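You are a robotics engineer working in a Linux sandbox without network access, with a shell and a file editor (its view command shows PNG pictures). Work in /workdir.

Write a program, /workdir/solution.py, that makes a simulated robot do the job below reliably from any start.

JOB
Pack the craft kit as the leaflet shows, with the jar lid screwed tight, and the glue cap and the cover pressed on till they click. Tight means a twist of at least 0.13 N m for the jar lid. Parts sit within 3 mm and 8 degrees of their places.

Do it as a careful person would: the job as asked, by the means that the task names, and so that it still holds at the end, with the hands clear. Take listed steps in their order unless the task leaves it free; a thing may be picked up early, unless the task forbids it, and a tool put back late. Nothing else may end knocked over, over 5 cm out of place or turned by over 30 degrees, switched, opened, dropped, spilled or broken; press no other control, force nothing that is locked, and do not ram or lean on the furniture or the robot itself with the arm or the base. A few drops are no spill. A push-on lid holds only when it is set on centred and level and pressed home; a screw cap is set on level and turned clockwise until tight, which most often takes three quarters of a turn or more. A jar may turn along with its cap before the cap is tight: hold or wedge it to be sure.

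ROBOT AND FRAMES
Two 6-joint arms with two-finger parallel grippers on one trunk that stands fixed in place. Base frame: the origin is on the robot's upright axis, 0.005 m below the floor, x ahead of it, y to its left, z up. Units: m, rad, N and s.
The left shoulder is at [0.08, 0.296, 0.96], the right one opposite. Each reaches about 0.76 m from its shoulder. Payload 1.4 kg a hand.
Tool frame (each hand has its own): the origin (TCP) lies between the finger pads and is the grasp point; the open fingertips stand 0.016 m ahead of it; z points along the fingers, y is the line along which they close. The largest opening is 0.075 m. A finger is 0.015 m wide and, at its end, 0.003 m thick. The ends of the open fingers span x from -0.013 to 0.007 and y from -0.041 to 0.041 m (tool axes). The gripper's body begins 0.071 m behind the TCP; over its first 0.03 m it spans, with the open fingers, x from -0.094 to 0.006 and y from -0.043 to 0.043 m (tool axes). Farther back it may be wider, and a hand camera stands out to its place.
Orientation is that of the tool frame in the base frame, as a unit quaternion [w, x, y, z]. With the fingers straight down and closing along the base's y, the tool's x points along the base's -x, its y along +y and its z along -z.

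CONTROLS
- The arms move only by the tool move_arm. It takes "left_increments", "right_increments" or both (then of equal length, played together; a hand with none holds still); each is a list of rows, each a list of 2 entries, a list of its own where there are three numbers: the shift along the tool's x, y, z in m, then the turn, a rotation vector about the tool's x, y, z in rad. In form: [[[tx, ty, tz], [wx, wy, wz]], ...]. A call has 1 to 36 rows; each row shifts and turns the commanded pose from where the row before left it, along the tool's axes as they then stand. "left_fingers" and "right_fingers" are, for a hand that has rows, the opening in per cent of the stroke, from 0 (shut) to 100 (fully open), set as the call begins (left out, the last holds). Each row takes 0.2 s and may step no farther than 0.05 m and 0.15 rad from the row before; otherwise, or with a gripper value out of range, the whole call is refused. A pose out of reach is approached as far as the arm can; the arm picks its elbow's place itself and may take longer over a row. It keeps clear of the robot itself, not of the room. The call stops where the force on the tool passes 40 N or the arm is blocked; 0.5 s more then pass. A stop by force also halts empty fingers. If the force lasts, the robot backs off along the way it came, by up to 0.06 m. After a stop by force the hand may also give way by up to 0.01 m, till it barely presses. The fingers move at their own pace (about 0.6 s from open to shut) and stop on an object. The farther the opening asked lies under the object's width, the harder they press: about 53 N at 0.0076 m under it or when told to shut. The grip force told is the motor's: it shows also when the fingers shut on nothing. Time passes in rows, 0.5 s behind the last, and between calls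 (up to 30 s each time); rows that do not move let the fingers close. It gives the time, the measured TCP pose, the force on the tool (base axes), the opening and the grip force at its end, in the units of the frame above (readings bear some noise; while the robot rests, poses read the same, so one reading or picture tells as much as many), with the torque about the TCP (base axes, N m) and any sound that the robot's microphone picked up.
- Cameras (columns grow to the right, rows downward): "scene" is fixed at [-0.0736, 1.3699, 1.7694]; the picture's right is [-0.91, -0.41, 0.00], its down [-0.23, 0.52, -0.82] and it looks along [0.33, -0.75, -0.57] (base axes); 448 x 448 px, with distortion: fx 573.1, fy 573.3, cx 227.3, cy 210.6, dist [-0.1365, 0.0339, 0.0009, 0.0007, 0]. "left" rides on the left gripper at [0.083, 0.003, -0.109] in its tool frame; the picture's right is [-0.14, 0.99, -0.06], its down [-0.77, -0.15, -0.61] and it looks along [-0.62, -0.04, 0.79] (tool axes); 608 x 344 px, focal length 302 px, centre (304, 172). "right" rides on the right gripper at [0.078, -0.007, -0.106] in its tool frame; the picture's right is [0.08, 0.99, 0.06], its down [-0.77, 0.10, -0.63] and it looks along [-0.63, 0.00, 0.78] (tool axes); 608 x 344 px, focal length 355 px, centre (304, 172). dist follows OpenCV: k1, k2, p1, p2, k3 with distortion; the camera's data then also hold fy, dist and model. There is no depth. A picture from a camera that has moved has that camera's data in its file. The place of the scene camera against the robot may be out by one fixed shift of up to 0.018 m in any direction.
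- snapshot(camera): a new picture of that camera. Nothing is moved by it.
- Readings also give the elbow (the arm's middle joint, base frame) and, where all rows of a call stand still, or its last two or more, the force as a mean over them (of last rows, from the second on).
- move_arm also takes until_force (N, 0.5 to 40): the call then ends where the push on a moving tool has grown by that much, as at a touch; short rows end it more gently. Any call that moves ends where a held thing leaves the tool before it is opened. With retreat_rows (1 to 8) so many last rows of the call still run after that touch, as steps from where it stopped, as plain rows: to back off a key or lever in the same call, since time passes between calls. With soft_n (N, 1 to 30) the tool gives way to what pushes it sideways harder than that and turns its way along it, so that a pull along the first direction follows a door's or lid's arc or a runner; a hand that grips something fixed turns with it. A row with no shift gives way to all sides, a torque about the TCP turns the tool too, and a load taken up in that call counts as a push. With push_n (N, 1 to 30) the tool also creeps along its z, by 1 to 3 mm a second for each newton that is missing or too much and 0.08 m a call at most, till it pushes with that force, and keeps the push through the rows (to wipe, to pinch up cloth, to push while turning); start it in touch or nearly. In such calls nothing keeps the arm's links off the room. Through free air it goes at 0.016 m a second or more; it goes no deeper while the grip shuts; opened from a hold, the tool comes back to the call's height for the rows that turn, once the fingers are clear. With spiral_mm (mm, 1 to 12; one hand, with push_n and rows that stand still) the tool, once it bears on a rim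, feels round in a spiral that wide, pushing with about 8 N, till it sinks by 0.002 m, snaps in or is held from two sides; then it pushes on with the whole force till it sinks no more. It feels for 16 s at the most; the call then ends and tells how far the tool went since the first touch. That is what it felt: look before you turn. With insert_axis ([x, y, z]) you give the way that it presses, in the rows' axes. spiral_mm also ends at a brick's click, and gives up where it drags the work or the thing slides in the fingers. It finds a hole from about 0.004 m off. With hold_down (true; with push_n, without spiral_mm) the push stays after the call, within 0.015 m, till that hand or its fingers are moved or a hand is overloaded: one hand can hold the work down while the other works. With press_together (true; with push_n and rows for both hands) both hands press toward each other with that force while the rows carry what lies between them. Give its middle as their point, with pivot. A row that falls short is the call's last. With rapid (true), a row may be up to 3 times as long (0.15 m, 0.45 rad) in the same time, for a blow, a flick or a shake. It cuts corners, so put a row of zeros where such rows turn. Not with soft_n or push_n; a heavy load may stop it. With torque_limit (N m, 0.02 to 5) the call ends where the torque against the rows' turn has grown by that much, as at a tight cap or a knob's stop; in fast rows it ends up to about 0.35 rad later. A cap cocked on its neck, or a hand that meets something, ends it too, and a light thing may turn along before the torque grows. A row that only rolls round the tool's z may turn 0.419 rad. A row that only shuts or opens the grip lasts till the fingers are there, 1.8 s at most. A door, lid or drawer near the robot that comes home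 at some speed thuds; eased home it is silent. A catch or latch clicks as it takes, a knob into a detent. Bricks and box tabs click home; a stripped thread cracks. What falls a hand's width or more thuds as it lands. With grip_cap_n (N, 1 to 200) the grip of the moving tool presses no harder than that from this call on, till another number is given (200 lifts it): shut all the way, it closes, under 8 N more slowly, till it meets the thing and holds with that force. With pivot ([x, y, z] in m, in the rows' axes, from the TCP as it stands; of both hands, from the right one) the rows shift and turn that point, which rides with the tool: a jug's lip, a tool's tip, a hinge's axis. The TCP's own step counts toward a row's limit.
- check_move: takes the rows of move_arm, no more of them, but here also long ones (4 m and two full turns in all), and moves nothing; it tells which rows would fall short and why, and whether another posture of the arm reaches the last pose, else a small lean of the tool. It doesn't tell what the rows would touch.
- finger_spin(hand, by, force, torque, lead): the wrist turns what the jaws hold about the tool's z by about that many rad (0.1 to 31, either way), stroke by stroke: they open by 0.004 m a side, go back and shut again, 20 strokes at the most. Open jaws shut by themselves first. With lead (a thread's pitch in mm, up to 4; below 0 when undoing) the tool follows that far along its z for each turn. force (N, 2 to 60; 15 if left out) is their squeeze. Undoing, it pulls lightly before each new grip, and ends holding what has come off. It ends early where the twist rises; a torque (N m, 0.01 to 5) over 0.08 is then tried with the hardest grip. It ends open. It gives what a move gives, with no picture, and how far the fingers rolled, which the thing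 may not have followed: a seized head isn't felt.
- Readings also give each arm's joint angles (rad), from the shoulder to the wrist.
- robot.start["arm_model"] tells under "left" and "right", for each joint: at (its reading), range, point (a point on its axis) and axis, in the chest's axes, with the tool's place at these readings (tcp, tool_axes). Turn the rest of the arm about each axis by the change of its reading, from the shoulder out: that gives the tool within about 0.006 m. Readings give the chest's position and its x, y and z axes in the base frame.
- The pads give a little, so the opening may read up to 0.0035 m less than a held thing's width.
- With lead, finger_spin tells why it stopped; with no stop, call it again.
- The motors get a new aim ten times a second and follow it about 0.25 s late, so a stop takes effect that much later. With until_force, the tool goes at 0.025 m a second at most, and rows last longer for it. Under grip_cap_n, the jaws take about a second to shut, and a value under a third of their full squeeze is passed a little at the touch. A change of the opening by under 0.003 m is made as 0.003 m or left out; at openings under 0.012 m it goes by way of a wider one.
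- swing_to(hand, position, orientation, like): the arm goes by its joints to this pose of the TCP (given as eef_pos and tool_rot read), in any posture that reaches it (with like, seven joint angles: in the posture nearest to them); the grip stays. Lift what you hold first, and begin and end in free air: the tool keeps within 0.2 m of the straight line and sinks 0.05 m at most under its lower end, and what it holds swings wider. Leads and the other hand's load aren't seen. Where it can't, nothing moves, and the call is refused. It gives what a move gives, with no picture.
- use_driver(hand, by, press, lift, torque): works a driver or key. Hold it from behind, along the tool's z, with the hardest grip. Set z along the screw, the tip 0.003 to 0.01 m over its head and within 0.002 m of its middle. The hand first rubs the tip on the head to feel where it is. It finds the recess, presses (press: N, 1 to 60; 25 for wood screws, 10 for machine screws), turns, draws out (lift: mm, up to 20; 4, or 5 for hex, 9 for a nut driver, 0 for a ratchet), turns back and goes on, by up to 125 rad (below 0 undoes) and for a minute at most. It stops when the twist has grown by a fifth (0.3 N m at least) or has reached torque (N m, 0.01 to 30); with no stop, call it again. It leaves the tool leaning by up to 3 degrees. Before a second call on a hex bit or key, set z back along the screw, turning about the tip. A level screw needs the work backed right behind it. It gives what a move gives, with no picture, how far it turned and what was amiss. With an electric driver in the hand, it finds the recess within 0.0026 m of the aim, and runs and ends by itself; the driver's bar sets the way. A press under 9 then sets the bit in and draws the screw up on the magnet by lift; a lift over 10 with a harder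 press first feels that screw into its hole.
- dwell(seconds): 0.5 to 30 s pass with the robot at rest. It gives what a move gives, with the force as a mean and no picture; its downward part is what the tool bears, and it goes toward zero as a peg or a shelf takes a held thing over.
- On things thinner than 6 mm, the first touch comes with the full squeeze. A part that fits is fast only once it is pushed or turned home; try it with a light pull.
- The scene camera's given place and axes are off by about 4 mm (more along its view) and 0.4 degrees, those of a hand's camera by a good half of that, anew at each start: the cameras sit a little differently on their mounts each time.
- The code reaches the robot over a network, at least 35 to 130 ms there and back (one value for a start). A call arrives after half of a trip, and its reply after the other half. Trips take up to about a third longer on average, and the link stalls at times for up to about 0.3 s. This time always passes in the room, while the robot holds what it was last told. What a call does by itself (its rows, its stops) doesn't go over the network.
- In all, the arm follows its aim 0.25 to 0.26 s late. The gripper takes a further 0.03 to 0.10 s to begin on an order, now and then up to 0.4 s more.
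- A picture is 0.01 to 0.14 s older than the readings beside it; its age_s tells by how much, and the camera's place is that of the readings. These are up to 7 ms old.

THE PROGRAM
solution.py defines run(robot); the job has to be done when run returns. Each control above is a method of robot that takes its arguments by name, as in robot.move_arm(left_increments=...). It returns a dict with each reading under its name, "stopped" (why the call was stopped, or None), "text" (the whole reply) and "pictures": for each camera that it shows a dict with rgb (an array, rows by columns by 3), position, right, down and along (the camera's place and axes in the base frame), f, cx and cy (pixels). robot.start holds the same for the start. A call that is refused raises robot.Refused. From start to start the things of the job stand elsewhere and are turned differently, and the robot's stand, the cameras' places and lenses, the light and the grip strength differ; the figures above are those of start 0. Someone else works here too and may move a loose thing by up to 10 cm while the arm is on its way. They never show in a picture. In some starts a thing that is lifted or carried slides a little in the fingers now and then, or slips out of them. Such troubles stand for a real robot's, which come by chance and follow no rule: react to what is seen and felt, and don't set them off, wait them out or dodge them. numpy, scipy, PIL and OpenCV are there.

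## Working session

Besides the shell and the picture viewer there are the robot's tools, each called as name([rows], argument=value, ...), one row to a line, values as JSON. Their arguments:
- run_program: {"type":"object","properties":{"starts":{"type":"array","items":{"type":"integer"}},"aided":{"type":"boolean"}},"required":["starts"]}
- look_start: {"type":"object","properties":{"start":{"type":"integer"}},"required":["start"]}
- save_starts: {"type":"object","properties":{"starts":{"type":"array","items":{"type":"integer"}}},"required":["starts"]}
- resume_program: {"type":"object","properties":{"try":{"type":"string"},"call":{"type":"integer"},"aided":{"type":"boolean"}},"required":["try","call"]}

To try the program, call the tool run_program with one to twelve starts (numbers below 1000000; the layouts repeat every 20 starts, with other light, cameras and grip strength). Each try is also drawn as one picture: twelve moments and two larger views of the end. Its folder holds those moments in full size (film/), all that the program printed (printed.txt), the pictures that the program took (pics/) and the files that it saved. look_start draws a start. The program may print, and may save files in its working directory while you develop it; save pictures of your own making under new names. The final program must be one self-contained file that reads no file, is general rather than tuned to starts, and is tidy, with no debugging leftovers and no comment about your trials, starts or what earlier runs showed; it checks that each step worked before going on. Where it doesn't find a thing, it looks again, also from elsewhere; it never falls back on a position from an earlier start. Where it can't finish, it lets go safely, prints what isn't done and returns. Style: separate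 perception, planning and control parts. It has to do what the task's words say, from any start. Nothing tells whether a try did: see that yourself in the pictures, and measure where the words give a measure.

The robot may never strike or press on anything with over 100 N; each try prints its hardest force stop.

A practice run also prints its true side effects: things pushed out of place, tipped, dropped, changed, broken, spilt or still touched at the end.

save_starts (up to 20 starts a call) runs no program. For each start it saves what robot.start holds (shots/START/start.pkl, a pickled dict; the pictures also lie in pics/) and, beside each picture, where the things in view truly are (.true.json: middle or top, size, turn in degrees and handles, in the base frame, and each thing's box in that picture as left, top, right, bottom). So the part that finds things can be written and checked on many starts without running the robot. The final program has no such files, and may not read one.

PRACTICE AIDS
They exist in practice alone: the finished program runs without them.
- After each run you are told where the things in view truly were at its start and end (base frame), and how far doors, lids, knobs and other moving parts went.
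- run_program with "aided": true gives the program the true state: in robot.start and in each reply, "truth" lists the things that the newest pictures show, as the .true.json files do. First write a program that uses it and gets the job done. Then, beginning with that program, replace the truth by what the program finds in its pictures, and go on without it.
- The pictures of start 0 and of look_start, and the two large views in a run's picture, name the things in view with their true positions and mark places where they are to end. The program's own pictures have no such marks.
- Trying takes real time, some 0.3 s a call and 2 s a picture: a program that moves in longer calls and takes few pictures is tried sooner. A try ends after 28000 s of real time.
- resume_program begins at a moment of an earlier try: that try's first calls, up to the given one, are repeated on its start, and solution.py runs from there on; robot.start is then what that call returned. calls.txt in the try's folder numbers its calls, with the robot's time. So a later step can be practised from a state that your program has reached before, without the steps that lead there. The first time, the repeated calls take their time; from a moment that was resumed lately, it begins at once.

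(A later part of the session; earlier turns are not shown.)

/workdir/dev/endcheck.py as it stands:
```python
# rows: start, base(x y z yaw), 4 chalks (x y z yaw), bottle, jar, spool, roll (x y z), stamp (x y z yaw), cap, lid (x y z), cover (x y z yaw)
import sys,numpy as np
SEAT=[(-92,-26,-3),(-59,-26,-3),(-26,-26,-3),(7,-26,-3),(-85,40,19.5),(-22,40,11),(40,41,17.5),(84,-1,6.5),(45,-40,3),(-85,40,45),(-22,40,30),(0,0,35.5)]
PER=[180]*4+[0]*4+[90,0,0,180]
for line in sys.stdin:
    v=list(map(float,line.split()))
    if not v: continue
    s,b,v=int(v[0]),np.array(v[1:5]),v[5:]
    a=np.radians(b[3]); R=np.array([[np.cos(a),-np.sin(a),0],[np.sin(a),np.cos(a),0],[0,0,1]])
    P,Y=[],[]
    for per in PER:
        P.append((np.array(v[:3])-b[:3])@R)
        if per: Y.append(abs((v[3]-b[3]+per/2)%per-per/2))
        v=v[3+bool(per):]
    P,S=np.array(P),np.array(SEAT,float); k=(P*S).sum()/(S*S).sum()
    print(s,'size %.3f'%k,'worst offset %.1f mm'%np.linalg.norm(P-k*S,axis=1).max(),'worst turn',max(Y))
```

run_program(starts=[321,322,323,324,325,326,327,328,329,330])

```text
start 321: the program ran to its end; ended at 1035 s after 673 calls; force stops 0; side effects: none; picture: runs/068_start321/film.png
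truly, at the start (base frame, m): kit base middle [0.67, 0.087, 0.75], turned 104.0 degrees; chalk pastel middle [0.457, 0.024, 0.737], turned -156.0 degrees; chalk pastel middle [0.414, -0.068, 0.737], turned -64.0 degrees; chalk pastel middle [0.431, 0.273, 0.737], turned 19.0 degrees; chalk pastel middle [0.641, 0.495, 0.737], turned 26.0 degrees; glue bottle middle [0.595, 0.357, 0.759], turned -99.0 degrees; glitter jar middle [0.58, 0.266, 0.751], turned 36.0 degrees; yarn spool middle [0.401, 0.384, 0.75], turned -160.0 degrees; sticker roll middle [0.504, 0.316, 0.74], turned 36.0 degrees; stamp block middle [0.457, 0.208, 0.743], turned 38.0 degrees; bottle cap middle [0.442, 0.106, 0.74], turned -85.0 degrees; jar lid middle [0.383, -0.127, 0.736], turned -29.0 degrees; kit cover middle [0.582, -0.214, 0.778], turned 106.0 degrees; venus ball middle [0.447, 0.707, 0.756], turned -97.0 degrees; saturn ball middle [0.507, 0.713, 0.76], turned -86.0 degrees; neptune ball middle [0.412, 0.796, 0.758], turned -117.0 degrees
truly, at the end (base frame, m): kit base middle [0.435, 0.047, 0.75], turned 92.0 degrees; chalk pastel middle [0.463, -0.038, 0.747], turned 92.0 degrees; chalk pastel middle [0.462, -0.007, 0.747], turned 92.0 degrees; chalk pastel middle [0.461, 0.024, 0.747], turned 92.0 degrees; chalk pastel middle [0.459, 0.054, 0.747], turned 92.0 degrees; glue bottle middle [0.401, -0.034, 0.768], turned -146.0 degrees; glitter jar middle [0.399, 0.025, 0.76], turned -125.0 degrees; yarn spool middle [0.395, 0.084, 0.766], turned 141.0 degrees; sticker roll middle [0.433, 0.126, 0.756], turned 26.0 degrees; stamp block middle [0.471, 0.09, 0.753], turned 2.0 degrees; bottle cap middle [0.401, -0.034, 0.792], turned -104.0 degrees; jar lid middle [0.399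, 0.025, 0.778], turned -156.0 degrees; kit cover middle [0.435, 0.047, 0.783], turned 92.0 degrees
the yellow chalk has moved
the orange chalk has moved
the pink chalk has moved
the pink chalk has slipped out
stopped in row 5 (left hand): the held thing left the tool; the commanded pose is now the measured one
the pink chalk isn't where it was
The kit is packed.

start 322: the program ran to its end; ended at 1032 s after 656 calls; force stops 1, the hardest at 41 N; side effects: none; picture: runs/068_start322/film.png
truly, at the start (base frame, m): kit base middle [0.583, -0.236, 0.753], turned -96.0 degrees; chalk pastel middle [0.593, 0.182, 0.741], turned 132.0 degrees; chalk pastel middle [0.376, -0.089, 0.741], turned 176.0 degrees; chalk pastel middle [0.589, 0.271, 0.741], turned -14.0 degrees; chalk pastel middle [0.503, -0.015, 0.741], turned -39.0 degrees; glue bottle middle [0.431, -0.175, 0.762], turned -92.0 degrees; glitter jar middle [0.491, 0.155, 0.754], turned 180.0 degrees; yarn spool middle [0.392, -0.269, 0.754], turned 132.0 degrees; sticker roll middle [0.714, -0.361, 0.743], turned -72.0 degrees; stamp block middle [0.472, 0.047, 0.746], turned 129.0 degrees; bottle cap middle [0.68, -0.081, 0.743], turned 85.0 degrees; jar lid middle [0.415, -0.388, 0.739], turned 176.0 degrees; kit cover middle [0.477, -0.506, 0.782], turned -12.0 degrees; venus ball middle [0.533, 0.451, 0.759], turned -104.0 degrees; neptune ball middle [0.509, 0.583, 0.762], turned -127.0 degrees; saturn ball middle [0.594, 0.457, 0.763], turned -97.0 degrees
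truly, at the end (base frame, m): kit base middle [0.43, -0.276, 0.753], turned -94.0 degrees; chalk pastel middle [0.412, -0.187, 0.75], turned 86.0 degrees; chalk pastel middle [0.41, -0.219, 0.75], turned 86.0 degrees; chalk pastel middle [0.407, -0.25, 0.75], turned -94.0 degrees; chalk pastel middle [0.405, -0.281, 0.75], turned -94.0 degrees; glue bottle middle [0.474, -0.198, 0.772], turned -116.0 degrees; glitter jar middle [0.47, -0.258, 0.764], turned 95.0 degrees; yarn spool middle [0.466, -0.317, 0.77], turned 127.0 degrees; sticker roll middle [0.424, -0.355, 0.759], turned -117.0 degrees; stamp block middle [0.39, -0.316, 0.756], turned 86.0 degrees; bottle cap middle [0.474, -0.198, 0.796], turned 82.0 degrees; jar lid middle [0.47, -0.258, 0.782], turned 29.0 degrees; kit cover middle [0.43, -0.276, 0.787], turned 86.0 degrees
the base has moved
stopped in row 5 (right hand): the force on the tool passed its limit at 41 N (the readings are from after the stop); the commanded pose is now the measured one
The kit is packed.

start 323: the program ran to its end; ended at 956 s after 612 calls; force stops 0; side effects: none; picture: runs/068_start323/film.png
truly, at the start (base frame, m): kit base middle [0.554, -0.046, 0.751], turned -105.0 degrees; chalk pastel middle [0.544, 0.186, 0.738], turned -51.0 degrees; chalk pastel middle [0.772, 0.232, 0.738], turned 174.0 degrees; chalk pastel middle [0.36, 0.039, 0.738], turned 139.0 degrees; chalk pastel middle [0.415, -0.063, 0.738], turned 1.0 degrees; glue bottle middle [0.466, 0.218, 0.76], turned 70.0 degrees; glitter jar middle [0.389, 0.314, 0.752], turned -26.0 degrees; yarn spool middle [0.455, 0.042, 0.751], turned -99.0 degrees; sticker roll middle [0.384, 0.173, 0.741], turned -115.0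 degrees; stamp block middle [0.602, 0.125, 0.744], turned -82.0 degrees; bottle cap middle [0.413, -0.215, 0.741], turned 177.0 degrees; jar lid middle [0.572, 0.293, 0.736], turned 102.0 degrees; kit cover middle [0.548, -0.411, 0.779], turned -13.0 degrees; venus ball middle [0.492, 0.563, 0.757], turned -109.0 degrees; neptune ball middle [0.468, 0.659, 0.759], turned -66.0 degrees; saturn ball middle [0.553, 0.554, 0.761], turned -93.0 degrees
truly, at the end (base frame, m): kit base middle [0.392, 0.05, 0.751], turned -93.0 degrees; chalk pastel middle [0.374, 0.138, 0.748], turned -93.0 degrees; chalk pastel middle [0.372, 0.106, 0.748], turned -93.0 degrees; chalk pastel middle [0.37, 0.075, 0.748], turned -93.0 degrees; chalk pastel middle [0.368, 0.044, 0.748], turned -93.0 degrees; glue bottle middle [0.435, 0.127, 0.769], turned 71.0 degrees; glitter jar middle [0.431, 0.069, 0.761], turned -67.0 degrees; yarn spool middle [0.428, 0.01, 0.767], turned -75.0 degrees; sticker roll middle [0.386, -0.029, 0.757], turned -156.0 degrees; stamp block middle [0.353, 0.009, 0.753], turned 177.0 degrees; bottle cap middle [0.435, 0.127, 0.793], turned -95.0 degrees; jar lid middle [0.431, 0.069, 0.779], turned 2.0 degrees; kit cover middle [0.392, 0.05, 0.784], turned 87.0 degrees
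The kit is packed.

start 324: the program ran to its end; ended at 850 s after 543 calls; force stops 0; side effects: none; picture: runs/068_start324/film.png
truly, at the start (base frame, m): kit base middle [0.612, 0.111, 0.765], turned 10.0 degrees; chalk pastel middle [0.658, 0.359, 0.753], turned -168.0 degrees; chalk pastel middle [0.521, 0.261, 0.753], turned 99.0 degrees; chalk pastel middle [0.431, 0.079, 0.753], turned -91.0 degrees; chalk pastel middle [0.395, 0.152, 0.753], turned 123.0 degrees; glue bottle middle [0.597, 0.229, 0.774], turned -161.0 degrees; glitter jar middle [0.436, 0.26, 0.766], turned -138.0 degrees; yarn spool middle [0.56, -0.446, 0.766], turned -168.0 degrees; sticker roll middle [0.414, -0.141, 0.755], turned 144.0 degrees; stamp block middle [0.465, 0.362, 0.759], turned -171.0 degrees; bottle cap middle [0.446, 0.181, 0.755], turned -48.0 degrees; jar lid middle [0.512, -0.159, 0.751], turned 85.0 degrees; kit cover middle [0.631, -0.258, 0.794], turned -62.0 degrees
truly, at the end (base frame, m): kit base middle [0.44, 0.031, 0.765], turned 10.0 degrees; chalk pastel middle [0.359, -0.008, 0.763], turned -170.0 degrees; chalk pastel middle [0.39, -0.003, 0.763], turned 10.0 degrees; chalk pastel middle [0.421, 0.002, 0.763], turned 10.0 degrees; chalk pastel middle [0.451, 0.008, 0.763], turned 10.0 degrees; glue bottle middle [0.355, 0.055, 0.784], turned 168.0 degrees; glitter jar middle [0.412, 0.064, 0.776], turned 76.0 degrees; yarn spool middle [0.471, 0.076, 0.782], turned -138.0 degrees; sticker roll middle [0.518, 0.045, 0.772], turned -154.0 degrees; stamp block middle [0.488, 0.002, 0.768], turned -170.0 degrees; bottle cap middle [0.355, 0.055, 0.808], turned -78.0 degrees; jar lid middle [0.412, 0.064, 0.794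], turned -36.0 degrees; kit cover middle [0.44, 0.031, 0.799], turned 10.0 degrees
the grey chalk has moved
The kit is packed.

start 325: the program ran to its end; ended at 866 s after 556 calls; force stops 0; side effects: none; picture: runs/068_start325/film.png
truly, at the start (base frame, m): kit base middle [0.503, -0.013, 0.752], turned -167.0 degrees; chalk pastel middle [0.327, 0.002, 0.74], turned 116.0 degrees; chalk pastel middle [0.429, -0.195, 0.74], turned -124.0 degrees; chalk pastel middle [0.343, 0.072, 0.74], turned -122.0 degrees; chalk pastel middle [0.299, 0.201, 0.74], turned 121.0 degrees; glue bottle middle [0.387, 0.363, 0.761], turned 113.0 degrees; glitter jar middle [0.646, -0.13, 0.753], turned 131.0 degrees; yarn spool middle [0.627, 0.141, 0.752], turned 134.0 degrees; sticker roll middle [0.533, 0.372, 0.742], turned -45.0 degrees; stamp block middle [0.422, 0.1, 0.745], turned 132.0 degrees; bottle cap middle [0.531, -0.225, 0.742], turned -46.0 degrees; jar lid middle [0.497, -0.134, 0.738], turned -4.0 degrees; kit cover middle [0.602, -0.323, 0.781], turned -137.0 degrees
truly, at the end (base frame, m): kit base middle [0.398, -0.042, 0.752], turned -169.0 degrees; chalk pastel middle [0.479, -0.002, 0.749], turned 11.0 degrees; chalk pastel middle [0.448, -0.008, 0.749], turned 11.0 degrees; chalk pastel middle [0.417, -0.014, 0.749], turned -169.0 degrees; chalk pastel middle [0.386, -0.02, 0.749], turned 11.0 degrees; glue bottle middle [0.485, -0.066, 0.771], turned 67.0 degrees; glitter jar middle [0.425, -0.076, 0.763], turned 135.0 degrees; yarn spool middle [0.368, -0.087, 0.769], turned 78.0 degrees; sticker roll middle [0.32, -0.056, 0.758], turned -136.0 degrees; stamp block middle [0.348, -0.014, 0.755], turned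 101.0 degrees; bottle cap middle [0.485, -0.066, 0.795], turned -117.0 degrees; jar lid middle [0.426, -0.076, 0.781], turned -131.0 degrees; kit cover middle [0.398, -0.042, 0.786], turned -170.0 degrees
the orange chalk has moved
the orange chalk doesn't go in
The kit is packed.

start 326: the program ran to its end; ended at 797 s after 491 calls; force stops 0; side effects: none; picture: runs/068_start326/film.png
truly, at the start (base frame, m): kit base middle [0.497, 0.026, 0.767], turned -136.0 degrees; chalk pastel middle [0.522, 0.196, 0.755], turned 6.0 degrees; chalk pastel middle [0.388, 0.413, 0.755], turned -123.0 degrees; chalk pastel middle [0.361, 0.239, 0.755], turned 172.0 degrees; chalk pastel middle [0.287, -0.067, 0.755], turned -83.0 degrees; glue bottle middle [0.362, -0.269, 0.776], turned 129.0 degrees; glitter jar middle [0.347, 0.14, 0.768], turned -109.0 degrees; yarn spool middle [0.608, 0.163, 0.768], turned 56.0 degrees; sticker roll middle [0.406, -0.213, 0.757], turned -19.0 degrees; stamp block middle [0.591, 0.311, 0.761], turned -56.0 degrees; bottle cap middle [0.46, 0.188, 0.757], turned -178.0 degrees; jar lid middle [0.267, 0.385, 0.753], turned 83.0 degrees; kit cover middle [0.564, -0.295, 0.795], turned 141.0 degrees; leaflet middle [0.747, 0.161, 0.88], turned -86.0 degrees
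truly, at the end (base frame, m): kit base middle [0.383, -0.039, 0.767], turned -124.0 degrees; chalk pastel middle [0.41, 0.044, 0.764], turned 56.0 degrees; chalk pastel middle [0.393, 0.019, 0.764], turned -124.0 degrees; chalk pastel middle [0.376, -0.007, 0.764], turned -124.0 degrees; chalk pastel middle [0.359, -0.032, 0.764], turned -124.0 degrees; glue bottle middle [0.458, 0.005, 0.785], turned 168.0 degrees; glitter jar middle [0.425, -0.044, 0.777], turned 136.0 degrees; yarn spool middle [0.393, -0.092, 0.783], turned -2.0 degrees; sticker roll middle [0.34, -0.104, 0.773], turned 43.0 degrees; stamp block middle [0.329, -0.054, 0.77], turned -124.0 degrees; bottle cap middle [0.458, 0.005, 0.809], turned 115.0 degrees; jar lid middle [0.425, -0.044, 0.795], turned -29.0 degrees; kit cover middle [0.383, -0.039, 0.8], turned -124.0 degrees
The kit is packed.

start 327: the program ran to its end; ended at 955 s after 605 calls; force stops 0; side effects: none; picture: runs/068_start327/film.png
truly, at the start (base frame, m): kit base middle [0.481, 0.108, 0.753], turned 118.0 degrees; chalk pastel middle [0.421, 0.299, 0.741], turned 169.0 degrees; chalk pastel middle [0.624, 0.021, 0.741], turned -36.0 degrees; chalk pastel middle [0.233, 0.213, 0.741], turned -49.0 degrees; chalk pastel middle [0.33, 0.29, 0.741], turned 49.0 degrees; glue bottle middle [0.404, -0.096, 0.763], turned -102.0 degrees; glitter jar middle [0.303, 0.053, 0.754], turned -116.0 degrees; yarn spool middle [0.291, 0.179, 0.754], turned -110.0 degrees; sticker roll middle [0.544, 0.351, 0.743], turned -66.0 degrees; stamp block middle [0.558, 0.255, 0.747], turned -150.0 degrees; bottle cap middle [0.534, -0.111, 0.743], turned -7.0 degrees; jar lid middle [0.654, -0.097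, 0.739], turned -171.0 degrees; kit cover middle [0.767, -0.322, 0.783], turned 121.0 degrees
truly, at the end (base frame, m): kit base middle [0.419, 0.05, 0.753], turned 91.0 degrees; chalk pastel middle [0.445, -0.038, 0.75], turned 91.0 degrees; chalk pastel middle [0.445, -0.006, 0.751], turned -89.0 degrees; chalk pastel middle [0.444, 0.026, 0.751], turned -89.0 degrees; chalk pastel middle [0.444, 0.058, 0.751], turned 91.0 degrees; glue bottle middle [0.381, -0.032, 0.772], turned -112.0 degrees; glitter jar middle [0.38, 0.029, 0.764], turned 145.0 degrees; yarn spool middle [0.379, 0.089, 0.771], turned -103.0 degrees; sticker roll middle [0.419, 0.131, 0.76], turned -132.0 degrees; stamp block middle [0.457, 0.095, 0.756], turned -179.0 degrees; bottle cap middle [0.381, -0.032, 0.797], turned 2.0 degrees; jar lid middle [0.38, 0.029, 0.783], turned -119.0 degrees; kit cover middle [0.419, 0.05, 0.788], turned 91.0 degrees
the pink chalk has moved
the cover didn't come along
The kit is packed.

start 328: the program ran to its end; ended at 769 s after 509 calls; force stops 0; side effects: none; picture: runs/068_start328/film.png
truly, at the start (base frame, m): kit base middle [0.503, -0.023, 0.757], turned 168.0 degrees; chalk pastel middle [0.306, 0.157, 0.744], turned -162.0 degrees; chalk pastel middle [0.567, 0.191, 0.744], turned -142.0 degrees; chalk pastel middle [0.407, -0.262, 0.744], turned -117.0 degrees; chalk pastel middle [0.468, 0.386, 0.744], turned -4.0 degrees; glue bottle middle [0.479, 0.139, 0.767], turned -164.0 degrees; glitter jar middle [0.319, -0.105, 0.758], turned -11.0 degrees; yarn spool middle [0.572, 0.082, 0.758], turned 97.0 degrees; sticker roll middle [0.668, 0.281, 0.747], turned 55.0 degrees; stamp block middle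 [0.309, 0.048, 0.75], turned -71.0 degrees; bottle cap middle [0.4, -0.306, 0.747], turned -30.0 degrees; jar lid middle [0.632, 0.2, 0.742], turned -96.0 degrees; kit cover middle [0.596, -0.358, 0.788], turned 131.0 degrees; venus ball middle [0.395, 0.639, 0.762], turned -116.0 degrees; saturn ball middle [0.459, 0.648, 0.766], turned -122.0 degrees; jupiter ball middle [0.551, 0.619, 0.771], turned -88.0 degrees
truly, at the end (base frame, m): kit base middle [0.455, -0.045, 0.757], turned 160.0 degrees; chalk pastel middle [0.549, -0.053, 0.754], turned 160.0 degrees; chalk pastel middle [0.518, -0.041, 0.754], turned 160.0 degrees; chalk pastel middle [0.488, -0.03, 0.754], turned -20.0 degrees; chalk pastel middle [0.457, -0.019, 0.754], turned 160.0 degrees; glue bottle middle [0.52, -0.112, 0.777], turned 164.0 degrees; glitter jar middle [0.461, -0.091, 0.768], turned -17.0 degrees; yarn spool middle [0.403, -0.069, 0.775], turned 62.0 degrees; sticker roll middle [0.377, -0.016, 0.764], turned 22.0 degrees; stamp block middle [0.426, 0.007, 0.76], turned -20.0 degrees; bottle cap middle [0.52, -0.112, 0.802], turned -3.0 degrees; jar lid middle [0.461, -0.091, 0.788], turned 110.0 degrees; kit cover middle [0.455, -0.045, 0.793], turned 160.0 degrees
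The kit is packed.

start 329: the program ran to its end; ended at 906 s after 591 calls; force stops 0; side effects: none; picture: runs/068_start329/film.png
truly, at the start (base frame, m): kit base middle [0.566, 0.092, 0.755], turned -93.0 degrees; chalk pastel middle [0.46, -0.1, 0.742], turned -180.0 degrees; chalk pastel middle [0.509, 0.262, 0.742], turned 179.0 degrees; chalk pastel middle [0.35, -0.044, 0.742], turned -72.0 degrees; chalk pastel middle [0.703, 0.172, 0.742], turned -157.0 degrees; glue bottle middle [0.458, 0.108, 0.764], turned -84.0 degrees; glitter jar middle [0.475, 0.315, 0.756], turned 70.0 degrees; yarn spool middle [0.452, 0.198, 0.755], turned -25.0 degrees; sticker roll middle [0.692, 0.349, 0.745], turned 176.0 degrees; stamp block middle [0.437, -0.017, 0.748], turned 172.0 degrees; bottle cap middle [0.371, 0.459, 0.745], turned 105.0 degrees; jar lid middle [0.593, 0.482, 0.74], turned -100.0 degrees; kit cover middle [0.605, -0.267, 0.785], turned 137.0 degrees; venus ball middle [0.376, 0.731, 0.76], turned -51.0 degrees; saturn ball middle [0.435, 0.71, 0.764], turned -67.0 degrees; neptune ball middle [0.343, 0.783, 0.763], turned -48.0 degrees
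truly, at the end (base frame, m): kit base middle [0.38, 0.036, 0.755], turned -91.0 degrees; chalk pastel middle [0.356, 0.126, 0.752], turned -91.0 degrees; chalk pastel middle [0.355, 0.093, 0.752], turned 89.0 degrees; chalk pastel middle [0.355, 0.061, 0.752], turned -91.0 degrees; chalk pastel middle [0.355, 0.029, 0.752], turned -91.0 degrees; glue bottle middle [0.42, 0.118, 0.774], turned -96.0 degrees; glitter jar middle [0.419, 0.057, 0.766], turned -37.0 degrees; yarn spool middle [0.418, -0.004, 0.772], turned -33.0 degrees; sticker roll middle [0.378, -0.046, 0.761], turned 83.0 degrees; stamp block middle [0.34, -0.007, 0.758], turned 89.0 degrees; bottle cap middle [0.42, 0.118, 0.799], turned 84.0 degrees; jar lid middle [0.419, 0.057, 0.784], turned 13.0 degrees; kit cover middle [0.38, 0.036, 0.79], turned -91.0 degrees
The kit is packed.

start 330: the program ran to its end; ended at 1061 s after 668 calls; force stops 0; side effects: none; picture: runs/068_start330/film.png
truly, at the start (base frame, m): kit base middle [0.517, -0.05, 0.762], turned -91.0 degrees; chalk pastel middle [0.369, -0.134, 0.75], turned 132.0 degrees; chalk pastel middle [0.333, -0.265, 0.75], turned -46.0 degrees; chalk pastel middle [0.486, 0.182, 0.75], turned 173.0 degrees; chalk pastel middle [0.635, -0.148, 0.75], turned -28.0 degrees; glue bottle middle [0.386, -0.432, 0.772], turned 36.0 degrees; glitter jar middle [0.646, -0.056, 0.763], turned -103.0 degrees; yarn spool middle [0.406, 0.261, 0.763], turned -49.0 degrees; sticker roll middle [0.357, -0.062, 0.752], turned 43.0 degrees; stamp block middle [0.417, 0.079, 0.756], turned 46.0 degrees; bottle cap middle [0.431, -0.273, 0.752], turned 143.0 degrees; jar lid middle [0.343, 0.035, 0.748], turned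 124.0 degrees; kit cover middle [0.623, -0.411, 0.792], turned -122.0 degrees
truly, at the end (base frame, m): kit base middle [0.417, -0.115, 0.762], turned -66.0 degrees; chalk pastel middle [0.359, -0.044, 0.76], turned 114.0 degrees; chalk pastel middle [0.372, -0.073, 0.76], turned -66.0 degrees; chalk pastel middle [0.385, -0.102, 0.76], turned 114.0 degrees; chalk pastel middle [0.398, -0.131, 0.76], turned -66.0 degrees; glue bottle middle [0.419, -0.024, 0.781], turned 91.0 degrees; glitter jar middle [0.443, -0.079, 0.773], turned 163.0 degrees; yarn spool middle [0.469, -0.133, 0.779], turned -151.0 degrees; sticker roll middle [0.449, -0.189, 0.769], turned -25.0 degrees; stamp block middle [0.401, -0.17, 0.765], turned 24.0 degrees; bottle cap middle [0.419, -0.024, 0.806], turned 168.0 degrees; jar lid middle [0.443, -0.079, 0.792], turned -127.0 degrees; kit cover middle [0.417, -0.115, 0.797], turned -66.0 degrees; venus ball middle [0.453, 0.546, 0.768], turned -85.0 degrees
lost sight of the cover or its seat
lost sight of the cover or its seat
The kit is packed.
```

```bash
cd /workdir/dev && python endcheck.py <<'EOF'
321 435 47 750 92 463 -38 747 92 462 -7 747 92 461 24 747 92 459 54 747 92 401 -34 768 399 25 760 395 84 766 433 126 756 471 90 753 2 401 -34 792 399 25 778 435 47 783 92
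322 430 -276 753 -94 412 -187 750 86 410 -219 750 86 407 -250 750 -94 405 -281 750 -94 474 -198 772 470 -258 764 466 -317 770 424 -355 759 390 -316 756 86 474 -198 796 470 -258 782 430 -276 787 86
323 392 50 751 -93 374 138 748 -93 372 106 748 -93 370 75 748 -93 368 44 748 -93 435 127 769 431 69 761 428 10 767 386 -29 757 353 9 753 177 435 127 793 431 69 779 392 50 784 87
324 440 31 765 10 359 -8 763 -170 390 -3 763 10 421 2 763 10 451 8 763 10 355 55 784 412 64 776 471 76 782 518 45 772 488 2 768 -170 355 55 808 412 64 794 440 31 799 10
325 398 -42 752 -169 479 -2 749 11 448 -8 749 11 417 -14 749 -169 386 -20 749 11 485 -66 771 425 -76 763 368 -87 769 320 -56 758 348 -14 755 101 485 -66 795 426 -76 781 398 -42 786 -170
326 383 -39 767 -124 410 44 764 56 393 19 764 -124 376 -7 764 -124 359 -32 764 -124 458 5 785 425 -44 777 393 -92 783 340 -104 773 329 -54 770 -124 458 5 809 425 -44 795 383 -39 800 -124
327 419 50 753 91 445 -38 750 91 445 -6 751 -89 444 26 751 -89 444 58 751 91 381 -32 772 380 29 764 379 89 771 419 131 760 457 95 756 -179 381 -32 797 380 29 783 419 50 788 91
328 455 -45 757 160 549 -53 754 160 518 -41 754 160 488 -30 754 -20 457 -19 754 160 520 -112 777 461 -91 768 403 -69 775 377 -16 764 426 7 760 -20 520 -112 802 461 -91 788 455 -45 793 160
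329 380 36 755 -91 356 126 752 -91 355 93 752 89 355 61 752 -91 355 29 752 -91 420 118 774 419 57 766 418 -4 772 378 -46 761 340 -7 758 89 420 118 799 419 57 784 380 36 790 -91
330 417 -115 762 -66 359 -44 760 114 372 -73 760 -66 385 -102 760 114 398 -131 760 -66 419 -24 781 443 -79 773 469 -133 779 449 -189 769 401 -170 765 24 419 -24 806 443 -79 792 417 -115 797 -66
EOF
python - <<'EOF'
import cv2,numpy as np
ims=[cv2.imread(f'/workdir/runs/068_start{s}/film.png')[400:] for s in (322,330)]
cv2.imwrite('/workdir/v/ends_068.png',np.vstack(ims))
EOF
```

```text
321 size 0.936 worst offset 1.1 mm worst turn 0.0
322 size 0.950 worst offset 1.0 mm worst turn 0.0
323 size 0.937 worst offset 1.9 mm worst turn 0.0
324 size 0.943 worst offset 1.5 mm worst turn 0.0
325 size 0.951 worst offset 2.2 mm worst turn 1.0
326 size 0.924 worst offset 1.7 mm worst turn 0.0
327 size 0.966 worst offset 1.6 mm worst turn 0.0
328 size 0.994 worst offset 1.9 mm worst turn 0.0
329 size 0.972 worst offset 1.2 mm worst turn 0.0
330 size 0.964 worst offset 1.6 mm worst turn 0.0
```

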